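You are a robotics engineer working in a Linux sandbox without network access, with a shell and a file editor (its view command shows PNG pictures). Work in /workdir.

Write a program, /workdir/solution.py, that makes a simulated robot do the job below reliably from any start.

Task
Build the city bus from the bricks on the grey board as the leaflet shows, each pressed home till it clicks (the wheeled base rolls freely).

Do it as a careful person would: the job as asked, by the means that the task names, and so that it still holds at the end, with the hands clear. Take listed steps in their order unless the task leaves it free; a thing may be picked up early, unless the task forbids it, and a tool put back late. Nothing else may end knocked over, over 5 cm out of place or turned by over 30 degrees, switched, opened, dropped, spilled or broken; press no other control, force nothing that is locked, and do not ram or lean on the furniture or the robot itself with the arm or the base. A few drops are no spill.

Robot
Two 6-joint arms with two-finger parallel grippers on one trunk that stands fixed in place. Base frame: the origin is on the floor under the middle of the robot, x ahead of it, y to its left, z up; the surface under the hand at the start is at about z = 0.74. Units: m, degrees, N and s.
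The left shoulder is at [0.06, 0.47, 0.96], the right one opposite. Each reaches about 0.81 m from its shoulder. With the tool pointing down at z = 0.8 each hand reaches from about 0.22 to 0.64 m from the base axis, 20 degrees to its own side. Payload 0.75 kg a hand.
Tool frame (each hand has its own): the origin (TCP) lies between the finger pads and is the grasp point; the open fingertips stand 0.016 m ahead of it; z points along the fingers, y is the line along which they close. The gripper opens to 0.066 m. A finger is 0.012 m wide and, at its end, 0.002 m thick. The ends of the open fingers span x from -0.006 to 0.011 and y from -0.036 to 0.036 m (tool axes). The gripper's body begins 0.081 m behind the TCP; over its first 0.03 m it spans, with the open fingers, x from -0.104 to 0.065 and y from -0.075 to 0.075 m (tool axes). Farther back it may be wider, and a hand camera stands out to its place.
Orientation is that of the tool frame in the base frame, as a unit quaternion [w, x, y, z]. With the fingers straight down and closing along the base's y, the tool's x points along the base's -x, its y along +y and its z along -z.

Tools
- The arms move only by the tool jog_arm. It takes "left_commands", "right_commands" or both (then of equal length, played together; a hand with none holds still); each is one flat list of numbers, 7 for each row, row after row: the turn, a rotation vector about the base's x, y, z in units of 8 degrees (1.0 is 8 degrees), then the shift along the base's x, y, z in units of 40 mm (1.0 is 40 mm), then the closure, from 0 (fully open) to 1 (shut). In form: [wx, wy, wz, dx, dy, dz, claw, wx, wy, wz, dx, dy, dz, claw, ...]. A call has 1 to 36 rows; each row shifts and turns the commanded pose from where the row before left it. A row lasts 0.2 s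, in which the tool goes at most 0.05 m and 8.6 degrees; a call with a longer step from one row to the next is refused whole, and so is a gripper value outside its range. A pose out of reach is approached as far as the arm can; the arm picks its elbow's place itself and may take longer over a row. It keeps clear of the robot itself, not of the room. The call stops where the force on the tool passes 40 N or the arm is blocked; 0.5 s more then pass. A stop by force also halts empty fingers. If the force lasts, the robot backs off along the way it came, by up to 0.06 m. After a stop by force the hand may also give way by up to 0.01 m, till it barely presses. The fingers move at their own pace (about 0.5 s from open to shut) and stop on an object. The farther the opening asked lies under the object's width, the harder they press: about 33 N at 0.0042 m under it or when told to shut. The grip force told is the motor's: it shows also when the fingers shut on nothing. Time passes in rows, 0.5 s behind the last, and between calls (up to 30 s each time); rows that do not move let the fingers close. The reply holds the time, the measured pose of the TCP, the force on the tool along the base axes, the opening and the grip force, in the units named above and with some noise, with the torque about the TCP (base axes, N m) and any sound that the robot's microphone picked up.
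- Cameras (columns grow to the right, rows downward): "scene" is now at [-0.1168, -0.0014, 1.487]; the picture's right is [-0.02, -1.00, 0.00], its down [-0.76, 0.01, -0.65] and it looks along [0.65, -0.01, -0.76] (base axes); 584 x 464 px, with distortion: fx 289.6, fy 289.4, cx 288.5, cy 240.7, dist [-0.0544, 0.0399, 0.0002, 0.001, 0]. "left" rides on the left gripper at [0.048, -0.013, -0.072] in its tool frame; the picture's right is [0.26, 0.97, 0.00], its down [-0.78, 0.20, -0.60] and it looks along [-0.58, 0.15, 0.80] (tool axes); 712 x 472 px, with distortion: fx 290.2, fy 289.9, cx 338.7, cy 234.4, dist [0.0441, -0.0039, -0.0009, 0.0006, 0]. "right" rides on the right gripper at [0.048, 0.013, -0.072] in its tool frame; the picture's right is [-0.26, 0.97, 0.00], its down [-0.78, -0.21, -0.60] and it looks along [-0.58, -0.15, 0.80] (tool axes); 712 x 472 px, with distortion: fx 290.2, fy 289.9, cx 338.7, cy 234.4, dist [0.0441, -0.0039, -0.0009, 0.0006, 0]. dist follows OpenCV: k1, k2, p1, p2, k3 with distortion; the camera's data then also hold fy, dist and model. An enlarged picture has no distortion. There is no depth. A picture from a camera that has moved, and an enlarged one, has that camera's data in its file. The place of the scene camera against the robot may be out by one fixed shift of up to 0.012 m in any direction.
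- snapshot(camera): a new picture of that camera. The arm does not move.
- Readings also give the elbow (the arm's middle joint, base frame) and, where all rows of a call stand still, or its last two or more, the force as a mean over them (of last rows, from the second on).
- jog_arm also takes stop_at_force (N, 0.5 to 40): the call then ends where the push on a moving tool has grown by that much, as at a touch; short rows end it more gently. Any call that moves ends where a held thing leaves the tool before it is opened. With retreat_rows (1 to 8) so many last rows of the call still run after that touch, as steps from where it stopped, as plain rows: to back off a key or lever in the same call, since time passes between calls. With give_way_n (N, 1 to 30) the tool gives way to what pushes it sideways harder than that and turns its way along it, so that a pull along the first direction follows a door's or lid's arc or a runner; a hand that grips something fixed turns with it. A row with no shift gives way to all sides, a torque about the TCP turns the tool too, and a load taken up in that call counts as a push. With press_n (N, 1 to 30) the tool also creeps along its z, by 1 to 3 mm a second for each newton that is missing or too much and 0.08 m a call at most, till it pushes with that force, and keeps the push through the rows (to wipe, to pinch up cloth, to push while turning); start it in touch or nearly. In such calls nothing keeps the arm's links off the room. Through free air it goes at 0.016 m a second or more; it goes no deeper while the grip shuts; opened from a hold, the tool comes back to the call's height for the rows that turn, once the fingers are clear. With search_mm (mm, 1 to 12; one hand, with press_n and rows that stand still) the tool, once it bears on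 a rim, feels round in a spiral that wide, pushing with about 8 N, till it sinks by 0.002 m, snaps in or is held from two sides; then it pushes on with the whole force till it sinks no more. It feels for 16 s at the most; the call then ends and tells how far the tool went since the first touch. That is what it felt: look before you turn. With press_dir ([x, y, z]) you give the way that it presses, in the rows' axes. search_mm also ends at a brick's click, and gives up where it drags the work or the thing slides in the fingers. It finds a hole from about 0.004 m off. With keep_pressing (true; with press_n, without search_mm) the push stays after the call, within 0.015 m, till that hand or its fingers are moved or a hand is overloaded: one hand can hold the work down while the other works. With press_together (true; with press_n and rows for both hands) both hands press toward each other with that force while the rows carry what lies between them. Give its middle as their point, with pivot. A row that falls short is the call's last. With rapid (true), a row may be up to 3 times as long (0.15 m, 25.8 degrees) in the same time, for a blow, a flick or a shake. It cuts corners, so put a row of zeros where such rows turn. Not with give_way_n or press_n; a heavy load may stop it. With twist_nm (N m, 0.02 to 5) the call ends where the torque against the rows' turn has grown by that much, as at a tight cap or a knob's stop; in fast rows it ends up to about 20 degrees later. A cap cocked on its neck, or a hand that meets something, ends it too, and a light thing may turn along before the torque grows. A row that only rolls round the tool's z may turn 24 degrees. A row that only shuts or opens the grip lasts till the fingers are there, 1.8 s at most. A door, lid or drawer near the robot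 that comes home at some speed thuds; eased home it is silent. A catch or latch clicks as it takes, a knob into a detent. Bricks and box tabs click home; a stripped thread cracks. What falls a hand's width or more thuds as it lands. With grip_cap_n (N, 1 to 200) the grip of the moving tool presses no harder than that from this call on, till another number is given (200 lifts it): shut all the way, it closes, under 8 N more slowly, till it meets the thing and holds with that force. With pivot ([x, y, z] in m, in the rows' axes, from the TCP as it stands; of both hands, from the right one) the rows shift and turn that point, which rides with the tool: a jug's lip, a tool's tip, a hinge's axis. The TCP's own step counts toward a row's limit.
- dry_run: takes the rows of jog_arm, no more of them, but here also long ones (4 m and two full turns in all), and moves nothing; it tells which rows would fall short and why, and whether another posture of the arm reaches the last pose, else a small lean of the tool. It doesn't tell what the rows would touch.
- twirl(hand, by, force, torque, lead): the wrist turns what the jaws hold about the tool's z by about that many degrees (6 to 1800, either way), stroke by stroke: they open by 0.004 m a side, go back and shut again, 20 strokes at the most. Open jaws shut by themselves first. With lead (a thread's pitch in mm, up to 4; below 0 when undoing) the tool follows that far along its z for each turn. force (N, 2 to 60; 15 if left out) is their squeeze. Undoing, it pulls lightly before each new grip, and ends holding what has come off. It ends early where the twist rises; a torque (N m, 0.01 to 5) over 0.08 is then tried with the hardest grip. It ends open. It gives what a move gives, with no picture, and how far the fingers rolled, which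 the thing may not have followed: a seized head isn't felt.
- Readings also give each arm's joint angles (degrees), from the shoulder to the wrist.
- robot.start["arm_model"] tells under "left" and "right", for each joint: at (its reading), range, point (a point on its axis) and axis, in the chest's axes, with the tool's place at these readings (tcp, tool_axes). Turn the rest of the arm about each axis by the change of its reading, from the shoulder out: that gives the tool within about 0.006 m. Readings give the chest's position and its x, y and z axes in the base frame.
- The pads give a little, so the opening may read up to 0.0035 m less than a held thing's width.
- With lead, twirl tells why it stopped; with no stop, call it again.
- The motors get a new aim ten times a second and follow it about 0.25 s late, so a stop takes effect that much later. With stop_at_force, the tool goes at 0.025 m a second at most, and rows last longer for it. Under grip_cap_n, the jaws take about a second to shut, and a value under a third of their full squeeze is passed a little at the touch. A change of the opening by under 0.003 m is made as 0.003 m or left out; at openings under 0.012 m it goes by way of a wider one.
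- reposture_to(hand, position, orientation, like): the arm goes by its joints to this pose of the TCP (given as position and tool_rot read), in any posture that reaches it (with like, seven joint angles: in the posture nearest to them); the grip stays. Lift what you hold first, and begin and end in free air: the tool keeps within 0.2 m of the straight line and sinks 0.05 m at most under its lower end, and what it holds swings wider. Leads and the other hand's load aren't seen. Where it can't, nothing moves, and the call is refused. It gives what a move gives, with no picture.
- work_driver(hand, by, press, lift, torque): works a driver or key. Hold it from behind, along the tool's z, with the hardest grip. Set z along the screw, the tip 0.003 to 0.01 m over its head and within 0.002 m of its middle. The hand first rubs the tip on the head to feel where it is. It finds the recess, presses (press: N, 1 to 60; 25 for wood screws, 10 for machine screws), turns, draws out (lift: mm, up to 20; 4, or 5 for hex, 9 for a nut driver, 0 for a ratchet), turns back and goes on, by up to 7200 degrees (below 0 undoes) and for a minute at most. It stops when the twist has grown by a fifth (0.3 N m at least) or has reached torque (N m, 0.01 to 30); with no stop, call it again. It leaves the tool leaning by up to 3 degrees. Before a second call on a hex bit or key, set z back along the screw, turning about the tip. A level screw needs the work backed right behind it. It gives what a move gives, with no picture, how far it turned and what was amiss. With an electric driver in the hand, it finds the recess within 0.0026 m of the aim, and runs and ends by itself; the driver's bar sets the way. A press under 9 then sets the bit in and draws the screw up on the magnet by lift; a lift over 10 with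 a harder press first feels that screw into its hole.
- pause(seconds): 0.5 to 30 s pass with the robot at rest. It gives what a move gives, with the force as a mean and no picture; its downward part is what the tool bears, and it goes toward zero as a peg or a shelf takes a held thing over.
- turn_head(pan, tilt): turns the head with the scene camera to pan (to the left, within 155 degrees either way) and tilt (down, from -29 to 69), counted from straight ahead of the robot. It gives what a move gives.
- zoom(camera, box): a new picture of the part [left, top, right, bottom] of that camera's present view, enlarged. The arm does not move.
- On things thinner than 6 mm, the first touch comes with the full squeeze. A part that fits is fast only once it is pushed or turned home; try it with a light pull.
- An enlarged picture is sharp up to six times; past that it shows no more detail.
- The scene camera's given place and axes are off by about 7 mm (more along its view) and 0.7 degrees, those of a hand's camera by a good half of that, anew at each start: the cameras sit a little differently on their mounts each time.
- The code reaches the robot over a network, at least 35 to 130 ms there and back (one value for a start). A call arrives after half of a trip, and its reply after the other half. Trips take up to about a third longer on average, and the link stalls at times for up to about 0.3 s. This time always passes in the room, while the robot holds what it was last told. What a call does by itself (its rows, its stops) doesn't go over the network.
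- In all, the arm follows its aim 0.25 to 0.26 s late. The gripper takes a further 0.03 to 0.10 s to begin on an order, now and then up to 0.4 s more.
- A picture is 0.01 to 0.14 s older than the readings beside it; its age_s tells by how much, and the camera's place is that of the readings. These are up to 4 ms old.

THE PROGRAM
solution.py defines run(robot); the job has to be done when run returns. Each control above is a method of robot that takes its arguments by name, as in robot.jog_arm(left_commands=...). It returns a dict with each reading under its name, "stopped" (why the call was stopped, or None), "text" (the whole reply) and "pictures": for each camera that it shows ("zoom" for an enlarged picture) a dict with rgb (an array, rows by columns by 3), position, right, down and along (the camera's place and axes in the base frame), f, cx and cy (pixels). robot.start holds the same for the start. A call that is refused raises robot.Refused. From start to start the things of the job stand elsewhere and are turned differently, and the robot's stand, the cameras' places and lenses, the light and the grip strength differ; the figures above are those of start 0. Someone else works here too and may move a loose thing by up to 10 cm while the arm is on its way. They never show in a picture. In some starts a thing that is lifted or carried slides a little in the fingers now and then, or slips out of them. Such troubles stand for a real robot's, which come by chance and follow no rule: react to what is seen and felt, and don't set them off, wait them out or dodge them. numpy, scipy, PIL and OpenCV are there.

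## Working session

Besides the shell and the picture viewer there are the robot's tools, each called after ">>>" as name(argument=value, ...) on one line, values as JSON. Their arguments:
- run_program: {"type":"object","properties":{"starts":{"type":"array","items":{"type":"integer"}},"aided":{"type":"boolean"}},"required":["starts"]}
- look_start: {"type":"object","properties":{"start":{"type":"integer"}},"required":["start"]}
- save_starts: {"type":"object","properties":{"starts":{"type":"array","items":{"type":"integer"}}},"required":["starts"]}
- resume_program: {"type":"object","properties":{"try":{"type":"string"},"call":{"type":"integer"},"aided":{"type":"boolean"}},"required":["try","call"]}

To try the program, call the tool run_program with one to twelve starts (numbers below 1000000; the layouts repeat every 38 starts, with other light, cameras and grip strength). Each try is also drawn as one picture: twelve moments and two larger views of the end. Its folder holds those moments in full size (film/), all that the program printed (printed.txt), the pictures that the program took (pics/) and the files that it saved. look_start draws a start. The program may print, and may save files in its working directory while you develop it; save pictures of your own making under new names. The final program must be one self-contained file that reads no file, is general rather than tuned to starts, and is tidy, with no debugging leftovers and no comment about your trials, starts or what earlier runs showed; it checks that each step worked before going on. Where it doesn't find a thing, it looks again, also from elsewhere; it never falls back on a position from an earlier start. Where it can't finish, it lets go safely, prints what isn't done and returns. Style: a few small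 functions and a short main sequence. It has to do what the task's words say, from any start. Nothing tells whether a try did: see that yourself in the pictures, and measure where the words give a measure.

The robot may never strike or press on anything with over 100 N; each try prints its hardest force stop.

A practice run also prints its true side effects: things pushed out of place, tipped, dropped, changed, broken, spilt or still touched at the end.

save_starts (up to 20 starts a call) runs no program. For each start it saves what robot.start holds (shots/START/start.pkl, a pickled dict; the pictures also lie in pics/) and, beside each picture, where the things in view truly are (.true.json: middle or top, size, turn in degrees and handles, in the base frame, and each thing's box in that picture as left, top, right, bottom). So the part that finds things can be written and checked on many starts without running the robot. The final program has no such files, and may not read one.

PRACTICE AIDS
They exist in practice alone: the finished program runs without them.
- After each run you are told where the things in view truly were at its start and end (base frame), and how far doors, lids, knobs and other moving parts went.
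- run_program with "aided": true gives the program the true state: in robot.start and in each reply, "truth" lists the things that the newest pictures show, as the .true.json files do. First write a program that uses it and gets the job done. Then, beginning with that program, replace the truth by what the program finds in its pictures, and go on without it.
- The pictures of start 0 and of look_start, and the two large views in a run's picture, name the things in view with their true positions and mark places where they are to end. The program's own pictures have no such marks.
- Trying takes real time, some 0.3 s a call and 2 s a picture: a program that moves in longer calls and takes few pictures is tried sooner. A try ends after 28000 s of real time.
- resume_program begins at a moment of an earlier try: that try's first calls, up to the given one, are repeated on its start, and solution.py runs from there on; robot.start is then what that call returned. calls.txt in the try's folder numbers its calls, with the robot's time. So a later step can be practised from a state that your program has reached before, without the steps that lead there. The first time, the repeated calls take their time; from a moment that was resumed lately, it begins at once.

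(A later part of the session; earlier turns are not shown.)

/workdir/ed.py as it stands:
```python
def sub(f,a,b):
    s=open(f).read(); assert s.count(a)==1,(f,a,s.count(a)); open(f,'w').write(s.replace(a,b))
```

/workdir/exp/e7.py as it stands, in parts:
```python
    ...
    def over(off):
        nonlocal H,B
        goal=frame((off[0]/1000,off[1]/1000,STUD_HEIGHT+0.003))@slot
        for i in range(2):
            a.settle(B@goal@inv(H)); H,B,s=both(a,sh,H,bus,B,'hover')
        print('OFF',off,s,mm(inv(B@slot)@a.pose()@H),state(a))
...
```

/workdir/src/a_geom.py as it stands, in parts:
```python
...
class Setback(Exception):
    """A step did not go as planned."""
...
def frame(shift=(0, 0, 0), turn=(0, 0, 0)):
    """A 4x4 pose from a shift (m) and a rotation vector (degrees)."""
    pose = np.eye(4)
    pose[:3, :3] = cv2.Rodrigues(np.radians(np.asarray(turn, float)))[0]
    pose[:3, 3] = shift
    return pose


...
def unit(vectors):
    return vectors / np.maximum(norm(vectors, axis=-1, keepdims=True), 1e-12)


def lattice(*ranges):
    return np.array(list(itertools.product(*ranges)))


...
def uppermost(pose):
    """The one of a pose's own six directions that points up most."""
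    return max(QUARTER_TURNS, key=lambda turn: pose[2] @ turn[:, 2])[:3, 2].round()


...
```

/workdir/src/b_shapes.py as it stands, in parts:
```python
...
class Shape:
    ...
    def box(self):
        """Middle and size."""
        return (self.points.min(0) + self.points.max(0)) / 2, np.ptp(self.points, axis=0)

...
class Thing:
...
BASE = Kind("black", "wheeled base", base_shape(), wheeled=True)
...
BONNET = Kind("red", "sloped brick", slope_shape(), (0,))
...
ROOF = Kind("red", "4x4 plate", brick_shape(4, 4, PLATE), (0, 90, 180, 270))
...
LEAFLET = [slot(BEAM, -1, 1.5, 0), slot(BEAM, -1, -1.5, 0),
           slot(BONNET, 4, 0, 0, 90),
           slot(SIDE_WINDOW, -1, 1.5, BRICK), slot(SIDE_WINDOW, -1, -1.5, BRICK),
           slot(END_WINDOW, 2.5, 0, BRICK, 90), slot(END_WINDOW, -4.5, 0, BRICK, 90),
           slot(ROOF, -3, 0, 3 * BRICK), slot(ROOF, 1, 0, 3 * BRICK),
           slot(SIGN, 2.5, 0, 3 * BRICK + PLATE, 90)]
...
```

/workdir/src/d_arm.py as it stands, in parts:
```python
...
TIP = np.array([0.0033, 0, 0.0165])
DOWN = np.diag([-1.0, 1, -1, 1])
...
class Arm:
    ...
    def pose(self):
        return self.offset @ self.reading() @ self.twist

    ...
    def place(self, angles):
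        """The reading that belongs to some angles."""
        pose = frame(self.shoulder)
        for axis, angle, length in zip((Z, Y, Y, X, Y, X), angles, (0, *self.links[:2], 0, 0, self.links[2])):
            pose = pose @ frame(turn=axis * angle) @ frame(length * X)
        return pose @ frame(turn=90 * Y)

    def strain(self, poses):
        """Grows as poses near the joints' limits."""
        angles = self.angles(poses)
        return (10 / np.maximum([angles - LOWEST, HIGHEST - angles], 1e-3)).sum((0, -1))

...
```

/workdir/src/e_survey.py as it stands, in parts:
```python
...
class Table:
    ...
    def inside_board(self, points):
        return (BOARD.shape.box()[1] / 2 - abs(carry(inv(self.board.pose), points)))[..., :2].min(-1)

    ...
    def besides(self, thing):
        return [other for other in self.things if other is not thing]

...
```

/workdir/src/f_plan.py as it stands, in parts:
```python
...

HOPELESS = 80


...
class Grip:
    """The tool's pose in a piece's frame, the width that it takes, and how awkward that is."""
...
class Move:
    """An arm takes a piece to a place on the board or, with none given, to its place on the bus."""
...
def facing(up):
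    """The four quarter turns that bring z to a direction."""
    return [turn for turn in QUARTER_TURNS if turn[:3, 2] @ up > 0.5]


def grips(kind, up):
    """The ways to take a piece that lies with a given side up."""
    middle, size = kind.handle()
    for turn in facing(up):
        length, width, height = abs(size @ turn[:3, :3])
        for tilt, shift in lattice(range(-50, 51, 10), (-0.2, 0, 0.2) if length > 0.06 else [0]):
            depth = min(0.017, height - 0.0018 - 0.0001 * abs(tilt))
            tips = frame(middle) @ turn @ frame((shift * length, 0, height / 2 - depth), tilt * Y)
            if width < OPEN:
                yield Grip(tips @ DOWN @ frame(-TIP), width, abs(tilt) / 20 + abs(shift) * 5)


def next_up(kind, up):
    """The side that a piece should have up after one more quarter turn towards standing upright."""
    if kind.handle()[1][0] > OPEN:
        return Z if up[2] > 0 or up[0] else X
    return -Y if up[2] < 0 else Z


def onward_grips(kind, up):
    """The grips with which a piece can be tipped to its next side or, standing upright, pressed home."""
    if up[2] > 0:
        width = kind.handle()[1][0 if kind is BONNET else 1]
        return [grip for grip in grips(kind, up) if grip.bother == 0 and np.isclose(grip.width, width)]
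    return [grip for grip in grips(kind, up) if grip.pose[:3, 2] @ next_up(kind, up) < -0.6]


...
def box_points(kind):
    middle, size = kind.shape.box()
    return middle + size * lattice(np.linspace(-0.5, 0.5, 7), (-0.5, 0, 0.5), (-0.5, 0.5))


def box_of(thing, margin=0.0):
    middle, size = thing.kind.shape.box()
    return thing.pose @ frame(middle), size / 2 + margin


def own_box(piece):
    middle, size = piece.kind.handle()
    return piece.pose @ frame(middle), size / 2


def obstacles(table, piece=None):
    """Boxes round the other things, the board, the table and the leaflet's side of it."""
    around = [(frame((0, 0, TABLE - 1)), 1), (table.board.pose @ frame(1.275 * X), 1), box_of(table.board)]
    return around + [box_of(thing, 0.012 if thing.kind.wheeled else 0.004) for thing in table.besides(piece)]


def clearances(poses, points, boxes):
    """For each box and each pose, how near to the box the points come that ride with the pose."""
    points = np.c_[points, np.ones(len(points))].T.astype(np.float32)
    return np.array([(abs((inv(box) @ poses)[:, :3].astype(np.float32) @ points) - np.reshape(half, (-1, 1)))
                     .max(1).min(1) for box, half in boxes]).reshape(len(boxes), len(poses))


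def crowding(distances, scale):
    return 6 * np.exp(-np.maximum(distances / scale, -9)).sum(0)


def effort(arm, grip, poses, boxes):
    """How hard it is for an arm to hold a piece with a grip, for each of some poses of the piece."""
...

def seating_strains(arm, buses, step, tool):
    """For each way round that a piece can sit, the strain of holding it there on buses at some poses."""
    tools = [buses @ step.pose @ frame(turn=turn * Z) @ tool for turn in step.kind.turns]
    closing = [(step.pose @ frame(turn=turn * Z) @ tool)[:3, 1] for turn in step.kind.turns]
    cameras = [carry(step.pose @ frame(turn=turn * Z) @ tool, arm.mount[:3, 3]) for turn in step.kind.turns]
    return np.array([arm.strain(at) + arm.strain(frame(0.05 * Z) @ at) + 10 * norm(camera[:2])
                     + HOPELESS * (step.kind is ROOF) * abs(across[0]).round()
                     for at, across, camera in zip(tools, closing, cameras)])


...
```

View /workdir/tmp/a.png

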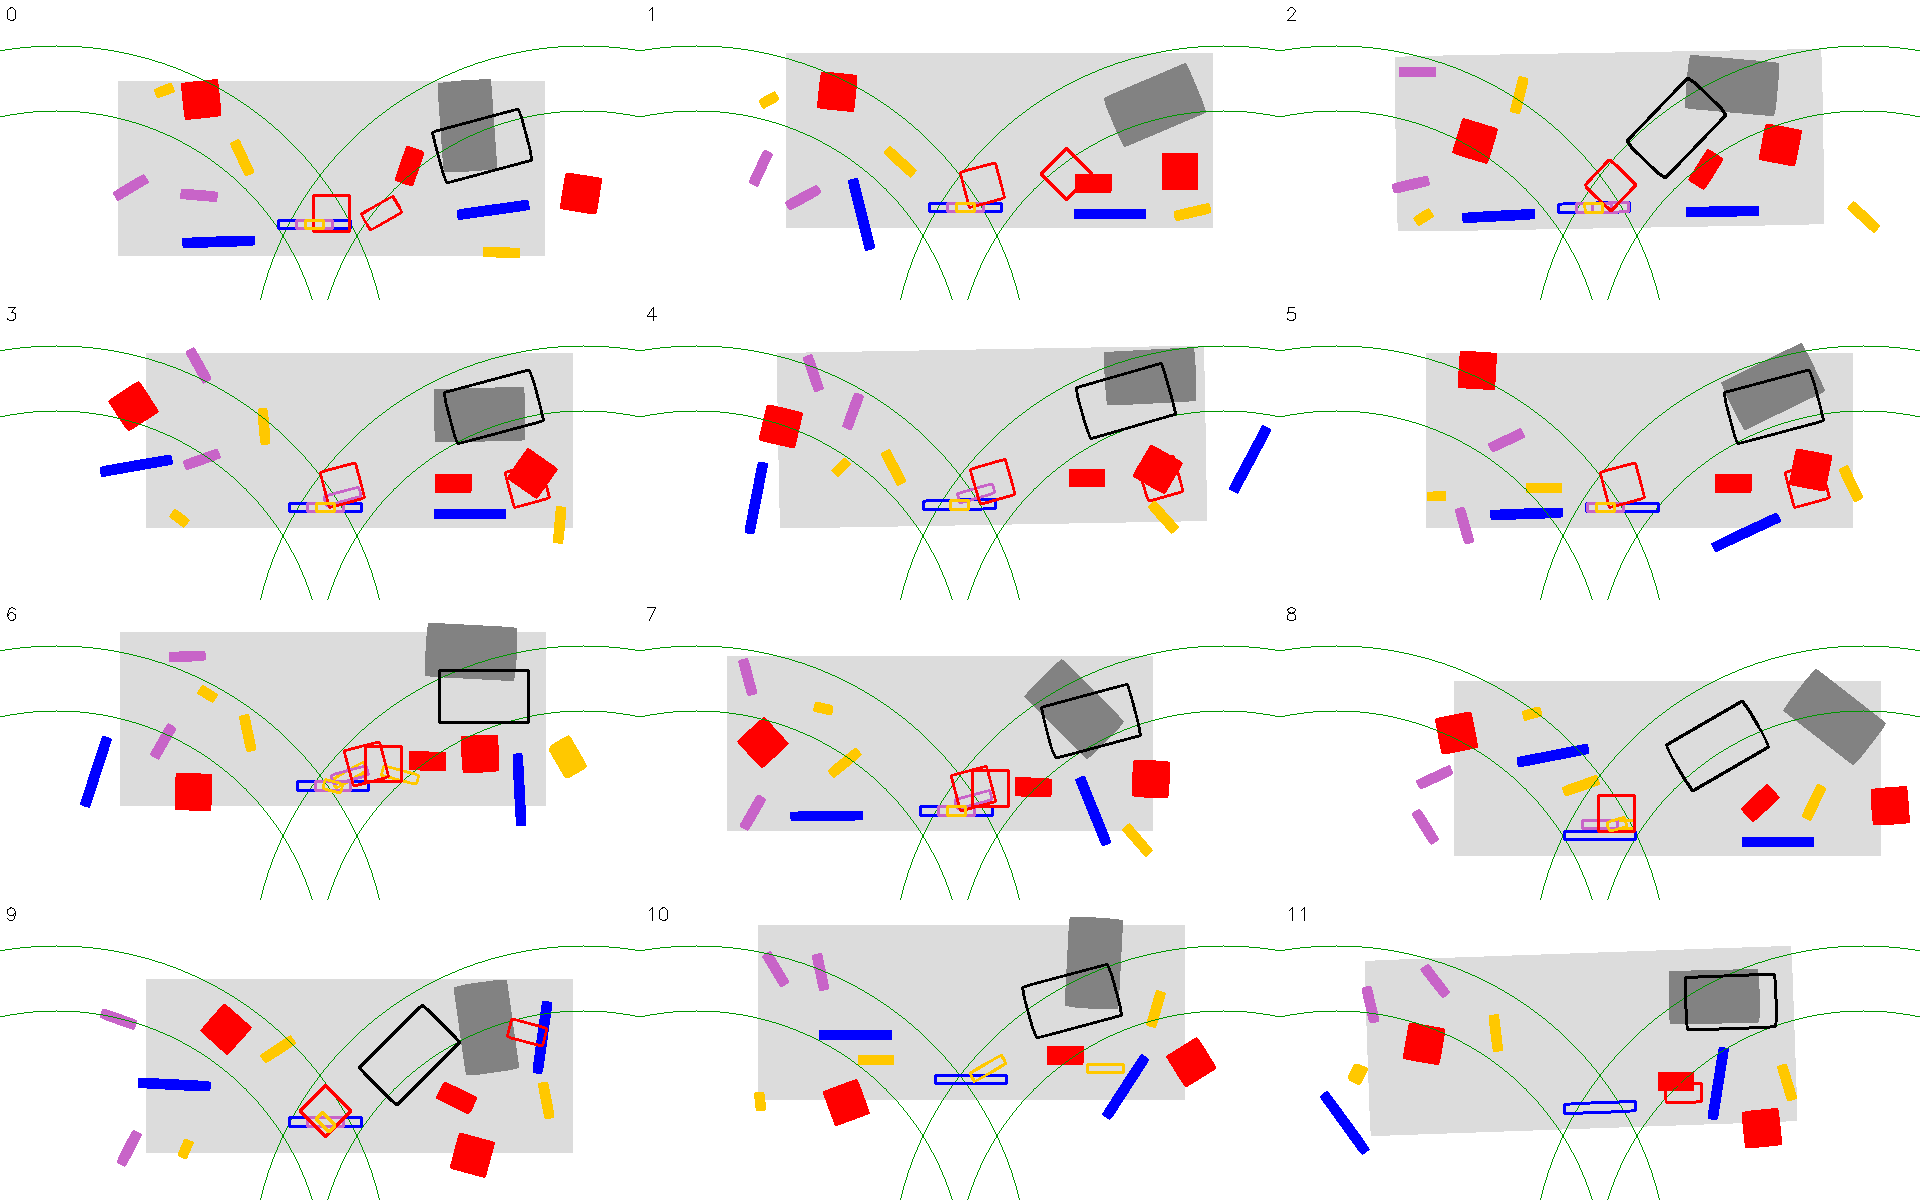

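View /workdir/tmp/c.png

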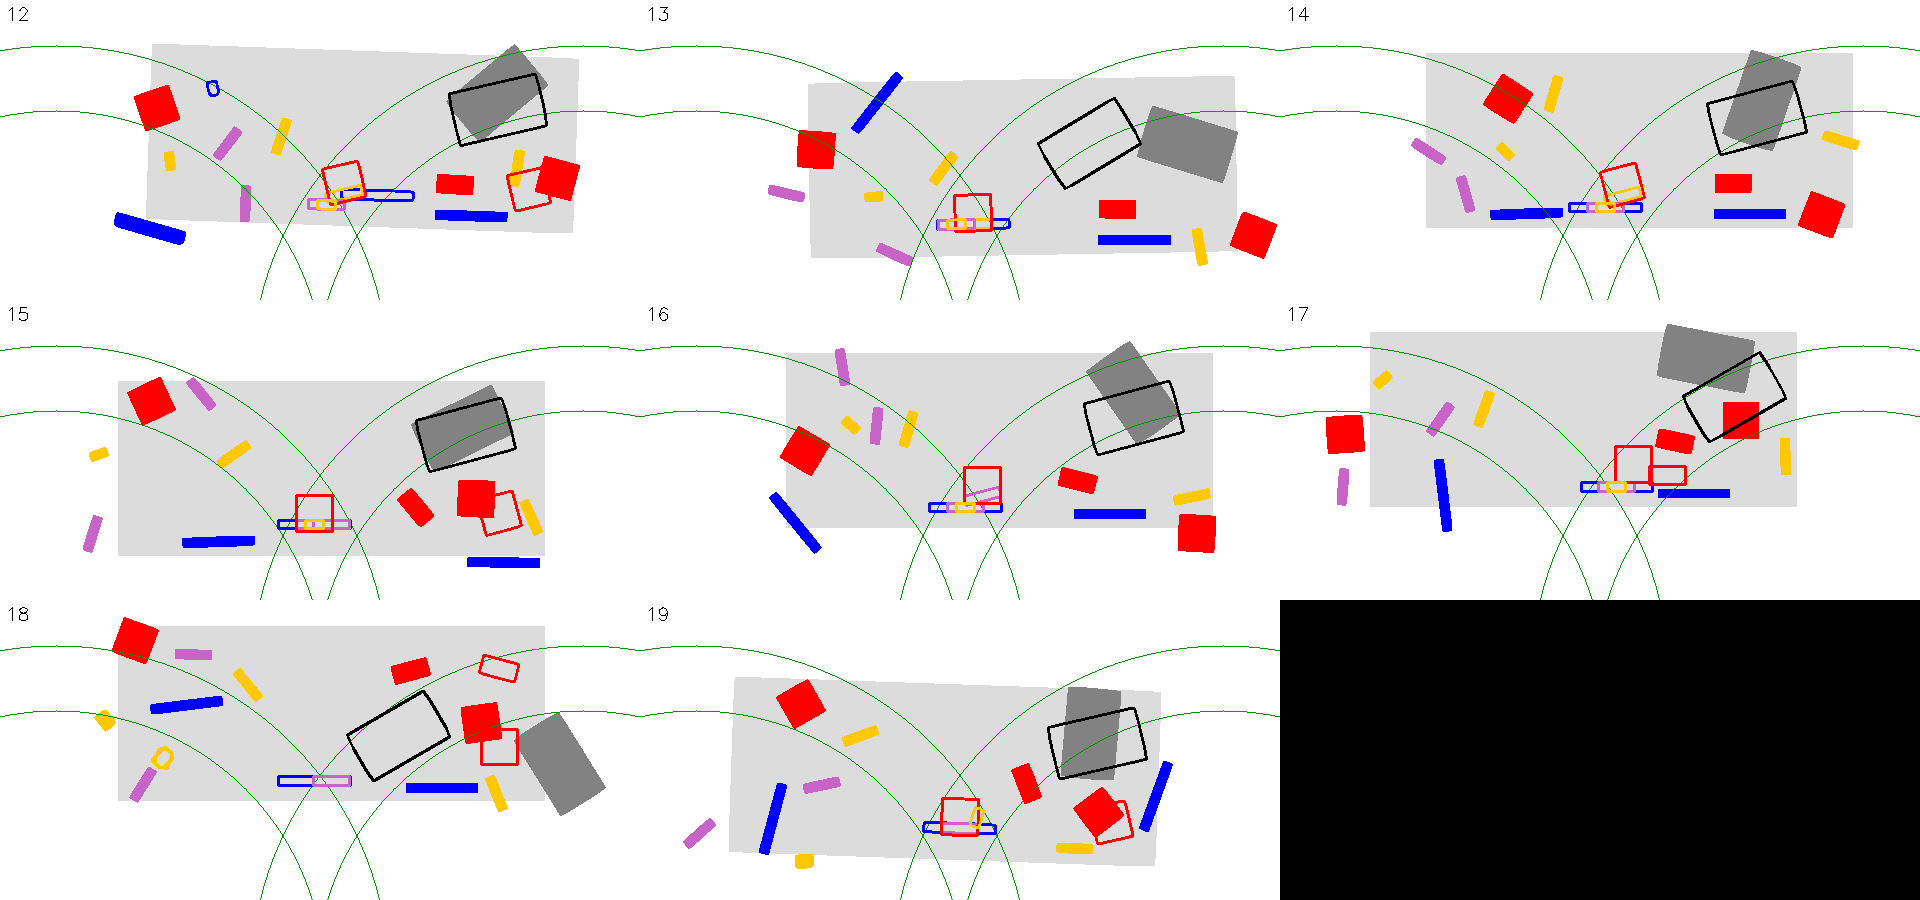

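```bash
cd /workdir; python - <<'EOF'
s=open('src/f_plan.py').read()
i=s.index('def seating_strains')
s=s[:i]+'''def seatings(arm, buses, step, tool):
    """Each way round that a piece can sit, with the strain of holding it there on buses at some poses."""
    for turn in step.kind.turns:
        seat = step.pose @ frame(turn=turn * Z)
        hand = seat @ tool
        if step.kind is not ROOF or abs(hand[1, 1]) > 0.7:
            off_middle = norm((hand @ arm.mount)[:2, 3])
            yield arm.strain(buses @ hand) + arm.strain(frame(0.05 * Z) @ buses @ hand) + 10 * off_middle, seat


def seating_strain(arm, buses, step, grip):
    return np.min([strain for strain, _ in seatings(arm, buses, step, grip.pose)], axis=0)


def gaps(kind, poses, things):
    """Seen from above, how near a piece at each of some poses comes to each of some things."""
    return clearances(poses, box_points(kind), [box_of(thing, Z) for thing in things])


def overhang(table, kind, poses):
    """Grows as a piece at some poses nears the board's edge."""
    corners = (poses[:, :3, :3] @ box_points(kind).T + poses[:, :3, 3:]).transpose(2, 0, 1)
    return crowding(table.inside_board(corners).min(0, keepdims=True) - 0.008, 0.006)


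def places(table, kind, up):
    """Poses all over the board for a piece with a given side up."""
    middle, size = kind.shape.box()
    spots = lattice(np.arange(-0.12, 0.13, 0.015), np.arange(-0.33, 0.34, 0.03), [size @ abs(up) / 2])
    turns = [frame(turn=yaw * Z) @ inv(facing(up)[0]) @ frame(-middle) for yaw in range(0, 360, 15)]
    return (np.array([table.board.pose @ frame(spot) for spot in spots])[:, None] @ turns).reshape(-1, 4, 4)


def site_costs(builder, table, poses):
    """How badly some poses suit the bus: it should stand across the builder's reach, away from the hand-over."""
    bus, outward = table.bus(), (poses[:, :3, 3] - builder.shoulder) * (1, 1, 0)
    hand_over = table.board.pose[0, 3] - 0.11, 0
    strains = [seating_strain(builder, poses, step, onward_grips(step.kind, Z)[0]) for step in LEAFLET[3:]]
    return (np.mean(strains, axis=0) + overhang(table, bus.kind, poses)
            + 25 * (unit(outward) * poses[:, :3, 0]).sum(1) ** 2 + 1500 * (norm(outward, axis=1) - 0.48) ** 2
            + crowding(np.maximum(gaps(bus.kind, poses, table.besides(bus)) - ELBOW_ROOM, 0), 0.015)
            + crowding(norm(poses[None, :, :2, 3] - hand_over, axis=2) - 0.19, 0.03))


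def best_carry(arms, table, piece, choice, poses, costs):
    """The cheapest way to bring a piece, with one of some grips, to one of some poses."""
    boxes, good = obstacles(table, piece), costs < costs.min() + 25
    picks = sorted(Move(effort(arm, grip, piece.pose[None], boxes + [own_box(piece)])[0], arm, piece, grip)
                   for arm in arms for grip in choice)[:40]
    for move in picks:
        totals = move.cost + costs[good] + effort(move.arm, move.grip, poses[good], boxes)
        move.cost, move.place = totals.min(), poses[good][totals.argmin()]
    return min(picks)


def detour(arms, table, piece, up, site):
    """The best way to set a piece down with a given side up, off the bus's site, where it can be taken further."""
    kind, now = piece.kind, uppermost(piece.pose)
    poses = places(table, kind, up)
    costs = (overhang(table, kind, poses) + crowding(gaps(kind, poses, table.besides(piece)) - 0.015, 0.01)
             + crowding(gaps(kind, poses, [Thing(BASE, site)]) - 2 * ELBOW_ROOM, 0.01))
    poses, costs = poses[costs < 15], costs[costs < 15]
    costs += np.min([effort(arm, grip, poses, obstacles(table, piece))
                     for arm in (arms[:1] if up[2] > 0 else arms) for grip in onward_grips(kind, up)], axis=0)
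    choice = list(grips(kind, now)) if up @ now else onward_grips(kind, now)
    return best_carry(arms, table, piece, choice, poses, costs + EXTRA_MOVE)


def advance(arms, table, piece):
    """The best way to get on with a piece: onto the bus, tipped over, or first to a handier place."""
    up, bus = uppermost(piece.pose), table.bus().pose
    shifted = detour(arms, table, piece, up, bus)
    if up[2] <= 0:
        shifted.cost += 3 * EXTRA_MOVE
        return min(shifted, detour(arms, table, piece, next_up(piece.kind, up), bus))
    boxes, step = obstacles(table, piece) + [own_box(piece)], LEAFLET[table.steps]
    return min(shifted, *(Move(effort(arms[0], grip, piece.pose[None], boxes)[0]
                               + seating_strain(arms[0], bus, step, grip), arms[0], piece, grip)
                          for grip in onward_grips(piece.kind, up)))


def prepare_site(arms, table):
    """The move, if one is needed, that makes room at a good site for the bus or brings the bus there."""
    bus = table.bus()
    sites = np.concatenate([[bus.pose], places(table, bus.kind, Z)])
    costs = site_costs(arms[0], table, sites)
    costs[0] -= HOPELESS if table.steps else EXTRA_MOVE
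    move = best_carry(arms, table, bus, list(grips(bus.kind, Z)), sites, 3 * costs) if costs.argmin() else None
    site = move.place if move else bus.pose
    for piece in table.besides(bus):
        if not table.steps and gaps(bus.kind, site[None], [piece]) < 0.8 * ELBOW_ROOM:
            return detour(arms, table, piece, uppermost(piece.pose), site)
    return move


def next_move(arms, table):
    kind = LEAFLET[table.steps].kind
    pieces = [thing for thing in table.things if thing.kind is kind]
    if not pieces:
        raise Setback(f"{kind} is not in sight")
    nearest = min(pieces, key=lambda piece: norm(piece.middle() - arms[0].shoulder))
    return prepare_site(arms, table) or advance(arms, table, nearest)


'''
s=s.replace('HOPELESS = 80\n','EXTRA_MOVE, HOPELESS = 7, 80\nELBOW_ROOM = 0.03\n')
s=s.replace('if not table.steps and gaps','if (move or not table.steps) and gaps')
s=s.replace('''                yield Grip(tips @ DOWN @ frame(-TIP), width, abs(tilt) / 20 + abs(shift) * 5)''','''                on_slope = kind is BONNET and width < 0.06
                yield Grip(tips @ DOWN @ frame(-TIP), width, abs(tilt) / 20 + abs(shift) * 5 + 30 * on_slope)''')
s=s.replace("lattice(np.linspace(-0.5, 0.5, 7), (-0.5, 0, 0.5), (-0.5, 0.5))","lattice(*(np.linspace(-0.5, 0.5, 2 + int(side / 0.02)) for side in size * (1, 1, 0)))")
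open('src/f_plan.py','w').write(s)
EOF
export OMP_NUM_THREADS=1 OPENBLAS_NUM_THREADS=1; (python tmp/t10.py tmp/a.png 0 1 3 4 5 7 8 9 13 14 15 > tmp/o1.txt 2>&1 & python tmp/t10.py tmp/c.png 2 6 10 11 12 16 17 18 19 > tmp/o2.txt 2>&1; wait); cat tmp/o1.txt tmp/o2.txt
```

```text
0 12s Rred>:24 Rbla>:25 Rblu:8 Lblu>:23 Rblu:10 Rred:11 Ryel:7 Lyel>:18 Ryel:8 Lwhi>:18 Rwhi:8 Lwhi>:18 Rwhi:8 Rred:15 Lred>t10:38 Rred:16 Lyel>:22 Ryel:9
1 11s Rblu:9 Lblu>:23 Rblu:9 Rred:12 Ryel:7 Lyel>:19 Ryel:8 Lwhi>:19 Rwhi:8 Lwhi>:19 Rwhi:8 Rred>t30:38 Rred:15 Lred>t20:39 Rred:16 Lyel>:23 Ryel:9
3 9s Rred>:37 Rblu:9 Lblu>t30:33 Rblu:10 Rred:12 Ryel:7 Lyel>t10:23 Ryel:9 Lwhi>:21 Rwhi:9 Lwhi>t20:24 Rwhi:10 Rred:16 Lred>t20:36 Rred:16 Lyel>:23 Ryel:9
4 11s Rbla>:50 Rblu:8 Lblu>:23 Rblu:9 Rred:12 Ryel:7 Lyel>:19 Ryel:8 Lwhi>t10:19 Rwhi:8 Lwhi>t10:20 Rwhi:8 Rred>t20:38 Rred:16 Lred>t20:38 Rred:16 Lyel>:23 Ryel:10
5 12s Rbla>:45 Rblu:8 Lblu>t10:25 Rblu:8 Rred:12 Ryel:7 Lyel>t10:19 Ryel:8 Lwhi>:19 Rwhi:8 Lwhi>t10:19 Rwhi:8 Rred>t10:38 Rred:15 Lred>t20:40 Rred:16 Lyel>:22 Ryel:9
7 9s Rbla>:53 Rblu:8 Lblu>:23 Rblu:10 Rred:12 Ryel:7 Lyel>:19 Ryel:9 Lwhi>:19 Rwhi:9 Lwhi>t10:19 Rwhi:8 Rred:18 Lred>t10:39 Rred:17 Lyel>:23 Ryel:10
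8 11s Rbla>:28 Rblu:8 Lblu>:22 Rblu:9 Rred:11 Ryel:7 Lyel>t10:19 Ryel:7 Lwhi>:18 Rwhi:8 Lwhi>:18 Rwhi:8 Rred:11 Lred>t20:37 Rred:16 Lyel>t10:24 Ryel:8
9 10s Rred>:24 Rbla>:26 Rblu:8 Lblu>:26 Rblu:11 Rred:12 Ryel:7 Lyel>t10:19 Ryel:7 Lwhi>:18 Rwhi:7 Lwhi>:18 Rwhi:8 Rred:16 Lred>t10:38 Rred:16 Lyel>:22 Ryel:8
13 14s Rbla>:25 Rblu:8 Lblu>t10:24 Rblu:8 Rred:12 Ryel:7 Lyel>t10:19 Ryel:7 Lwhi>:18 Rwhi:7 Lwhi>:18 Rwhi:8 Rred:11 Lred>:38 Rred:16 Lyel>:21 Ryel:9
14 10s Rbla>:43 Rblu:8 Lblu>:23 Rblu:10 Rred:12 Ryel:7 Lyel>t20:21 Ryel:8 Lwhi>:19 Rwhi:8 Lwhi>:19 Rwhi:8 Rred:16 Lred>t20:40 Rred:17 Lyel>:23 Ryel:9
15 12s Rbla>:38 Rblu:16 Lblu>:21 Rblu:9 Rred:11 Ryel:7 Lyel>:18 Ryel:8 Lwhi>t10:19 Rwhi:7 Lwhi>:18 Rwhi:8 Rred:16 Lred>:38 Rred:17 Lyel>:21 Ryel:9
2 10s Rred>:24 Rred>t10:41 Rbla>:27 Rblu:8 Lblu>t20:34 Rblu:12 Rred:12 Ryel:7 Lyel>t30:21 Ryel:7 Lwhi>t30:21 Rwhi:7 Lwhi>t30:22 Rwhi:7 Rred:17 Lred>t10:39 Rred:17 Lyel>:23 Ryel:9
6 10s Rbla>t30:74 Rblu:10 Lblu>t10:25 Rblu:10 Rred:12 Ryel>t40:30 Ryel:9 Lyel>t10:21 Ryel:8 Lwhi>t10:20 Rwhi:8 Lwhi>t30:24 Rwhi:10 Rred:30 Lred>t40:40 Rred:17 Lyel>t10:26 Ryel:10
10 8s Rred>:29 Rbla>t10:54 Rblu:8 Rblu:40006 Rred:13 Ryel:7 Lyel>t10:22 Ryel:9 Lwhi>t20:22 Rwhi:9 Lwhi>t20:22 Rwhi:9 Rred:15 Lred>t30:51 Rred:19 Lyel>t10:26 Ryel:10
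11 9s Rblu>:23 Rbla>:50 Rblu:9 Lblu>:23 Rblu:10 Rred:12 Ryel:7 Lyel>t10:19 Ryel:8 Lwhi>t10:19 Rwhi:8 Lwhi>:19 Rwhi:8 Rred:13 Lred>t10:39 Rred:17 Lyel>t40:29 Ryel:9
12 13s Rbla>:47 Rblu:8 Lblu>t40:32 Lblu>t40:24 Rblu:9 Rred:12 Ryel:7 Lyel>t10:20 Ryel:8 Lwhi>t10:19 Rwhi:8 Lwhi>t10:19 Rwhi:8 Rred:17 Lred>t20:39 Rred:16 Lyel>:23 Ryel:9
16 11s Rbla>:28 Rblu:8 Lblu>:23 Rblu:9 Rred:11 Ryel:7 Lyel>t10:20 Ryel:8 Lwhi>t10:21 Rwhi:8 Lwhi>t20:20 Rwhi:8 Rred:13 Lred>t20:39 Rred:16 Lyel>:23 Ryel:9
17 9s Rred>:27 Ryel>:19 Rred>t10:52 Rbla>t30:45 Rblu:8 Rblu:40006 Rred:13 Ryel:7 Lyel>t10:21 Ryel:8 Lwhi>t10:21 Rwhi:8 Lwhi>t10:21 Rwhi:8 Rred:19 Lred>t20:40 Rred:18 Lyel>t10:25 Ryel:9
18 9s Rred>:38 Rbla>:40 Rblu:8 Lblu>t50:58 Rblu:15 Rred>t10:43 Rred:14 Ryel:7 Lyel>t20:31 Ryel:9 Lwhi>t20:27 Rwhi:9 Lwhi>t20:31 Rwhi:10 Rred:16 Lred>t30:41 Rred:17 Lyel>:56 Lyel>t40:29 Ryel:9
19 10s Rred>:25 Rbla>:39 Rblu:8 Lblu>:28 Rblu:12 Rred:12 Ryel:7 Lyel>:18 Ryel:7 Lwhi>:18 Rwhi:7 Lwhi>:18 Rwhi:8 Rred>t10:41 Rred:16 Lred>:38 Rred:16 Lyel>t40:30 Ryel:8
```

```bash
cd /workdir; python - <<'EOF'
from ed import sub
f='src/f_plan.py'
sub(f,'''def site_costs(builder''','''def hand_over(table):
    """The room, as large as the base, at the near edge of the board where both arms reach."""
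    return Thing(BASE, frame((table.board.pose[0, 3] - 0.135, 0, TABLE), 90 * Z))


def site_costs(builder''')
sub(f,"    hand_over = table.board.pose[0, 3] - 0.11, 0\n","")
sub(f,"crowding(norm(poses[None, :, :2, 3] - hand_over, axis=2) - 0.19, 0.03))","crowding(gaps(bus.kind, poses, [hand_over(table)]) - 2 * ELBOW_ROOM, 0.025))")
sub(f,'''def detour(arms, table, piece, up, site):
    """The best way to set a piece down with a given side up, off the bus's site, where it can be taken further."""''','''def detour(arms, table, piece, up, spared):
    """The best way to set a piece down with a given side up, well off some things, where it can be taken further."""''')
sub(f,"crowding(gaps(kind, poses, [Thing(BASE, site)]) - 2 * ELBOW_ROOM, 0.01))","crowding(gaps(kind, poses, spared) - 1.3 * ELBOW_ROOM, 0.01))")
sub(f,"poses, costs = poses[costs < 15], costs[costs < 15]","poses, costs = poses[costs < costs.min() + 15], costs[costs < costs.min() + 15]")
sub(f,'''table.bus().pose
    shifted = detour(arms, table, piece, up, bus)''','''table.bus()
    shifted = detour(arms, table, piece, up, [bus])''')
sub(f,"next_up(piece.kind, up), bus))","next_up(piece.kind, up), [bus]))")
sub(f,"seating_strain(arms[0], bus, step, grip)","seating_strain(arms[0], bus.pose, step, grip)")
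sub(f,"uppermost(piece.pose), site)","uppermost(piece.pose), [Thing(BASE, site), hand_over(table)])")
EOF
export OMP_NUM_THREADS=1 OPENBLAS_NUM_THREADS=1; (python tmp/t10.py tmp/a.png 0 1 4 5 7 8 9 13 14 15 16 > tmp/o1.txt 2>&1 & python tmp/t10.py tmp/c.png 2 3 6 10 11 12 17 18 19 > tmp/o2.txt 2>&1; wait); cut -c1-60 tmp/o1.txt; grep -E ':[0-9]{3}' tmp/o1.txt; cat tmp/o2.txt; python -c "
import cv2; a=cv2.imread('tmp/c.png'); cv2.imwrite('tmp/c.png',cv2.resize(a,None,fx=.66,fy=.66,interpolation=cv2.INTER_AREA))"
```

```text
0 13s Rred>:25 Rbla>:28 Rblu:8 Lblu>:21 Rblu:9 Rred:11 Ryel:
1 12s Rblu:9 Lblu>:23 Rblu:9 Rred:12 Ryel:7 Lyel>:19 Ryel:8 
4 12s Rbla>:51 Rblu:8 Lblu>:23 Rblu:9 Rred:12 Ryel:7 Lyel>:1
5 12s Rbla>:45 Rblu:8 Lblu>t10:25 Rblu:8 Rred:12 Ryel:7 Lyel
7 10s Rbla>:57 Rblu:8 Lblu>:23 Rblu:10 Rred:12 Ryel:7 Lyel>:
8 17s Rbla>:32 Rblu:8 Lblu>:22 Rblu:8 Rred:11 Ryel:7 Lyel>t1
9 12s Rred>:25 Rbla>:34 Rblu:8 Lblu>:21 Rblu:8 Rred:12 Ryel:
13 15s Rbla>:25 Rblu:8 Lblu>t10:24 Rblu:8 Rred:12 Ryel:7 Lye
14 11s Rbla>:46 Rblu:8 Lblu>:23 Rblu:10 Rred:12 Ryel:7 Lyel>
15 11s Rbla>:39 Rblu:16 Lblu>:21 Rblu:9 Rred:11 Ryel:7 Lyel>
16 12s Rbla>:28 Rblu:8 Lblu>:23 Rblu:9 Rred:11 Ryel:7 Lyel>t
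2 11s Rred>:26 Rred>:41 Rbla>:34 Rblu:8 Lblu>:23 Rblu:10 Rred:12 Ryel:7 Lyel>t20:20 Ryel:7 Lwhi>:19 Rwhi:8 Lwhi>t10:20 Rwhi:8 Rred:18 Lred>t10:39 Rred:17 Lyel>:23 Ryel:10
3 10s Rred>:40 Rblu:9 Lblu>:22 Rblu:9 Rred:12 Ryel:7 Lyel>t10:20 Ryel:8 Lwhi>:19 Rwhi:8 Lwhi>t20:21 Rwhi:8 Rred:17 Lred>t20:36 Rred:16 Lyel>:23 Ryel:9
6 10s Rbla>t30:75 Rblu:10 Lblu>t10:25 Rblu:10 Rred:12 Ryel>t40:30 Ryel:9 Lyel>t10:21 Ryel:8 Lwhi>t10:20 Rwhi:8 Lwhi>t30:24 Rwhi:10 Rred:30 Lred>t40:40 Rred:17 Lyel>t10:26 Ryel:10
10 10s Ryel>:22 Rbla>t10:68 Rblu:13 Lblu>t10:27 Rblu:11 Rred:13 Ryel:7 Lyel>t20:21 Ryel:9 Lwhi>t20:21 Rwhi:8 Lwhi>t20:21 Rwhi:8 Rred:16 Lred>t40:39 Rred:17 Lyel>t10:25 Ryel:11
11 11s Rblu>:29 Rbla>:59 Rblu:8 Lblu>:23 Rblu:10 Rred:12 Ryel:7 Lyel>t10:19 Ryel:8 Lwhi>t10:19 Rwhi:8 Lwhi>:19 Rwhi:8 Rred:13 Lred>t10:39 Rred:17 Lyel>t40:29 Ryel:9
12 15s Rbla>:47 Rblu:8 Lblu>t40:32 Lblu>t40:24 Rblu:9 Rred:12 Ryel:7 Lyel>t10:20 Ryel:8 Lwhi>t10:19 Rwhi:8 Lwhi>t10:19 Rwhi:8 Rred:17 Lred>t20:39 Rred:16 Lyel>:23 Ryel:9
17 11s Rred>t10:38 Ryel>:18 Rred>t30:40037 Rbla>t30:58 Rblu:8 Lblu>t10:25 Rblu:9 Rred:16 Ryel:7 Lyel>t10:21 Ryel:8 Lwhi>t10:20 Rwhi:8 Lwhi>t10:20 Rwhi:8 Rred>t30:41 Rred:16 Lred>t40:40 Rred:17 Lyel>t10:25 Ryel:9
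18 10s Rred>t10:47 Rbla>:43 Rblu:8 Lblu>t10:26 Rblu:10 Rred>t10:34 Rred:12 Ryel:7 Lyel>t20:26 Ryel:8 Lwhi>t20:21 Rwhi:8 Lwhi>t20:26 Rwhi:8 Rred:18 Lred>t30:41 Rred:17 Lyel>:56 Lyel>t40:29 Ryel:9
19 11s Rbla>:65 Rblu:8 Lblu>:21 Rblu:9 Rred:11 Ryel:7 Lyel>:18 Ryel:7 Lwhi>:18 Rwhi:7 Lwhi>:18 Rwhi:8 Rred>t20:38 Rred:15 Lred>:38 Rred:16 Lyel>t40:30 Ryel:8
```

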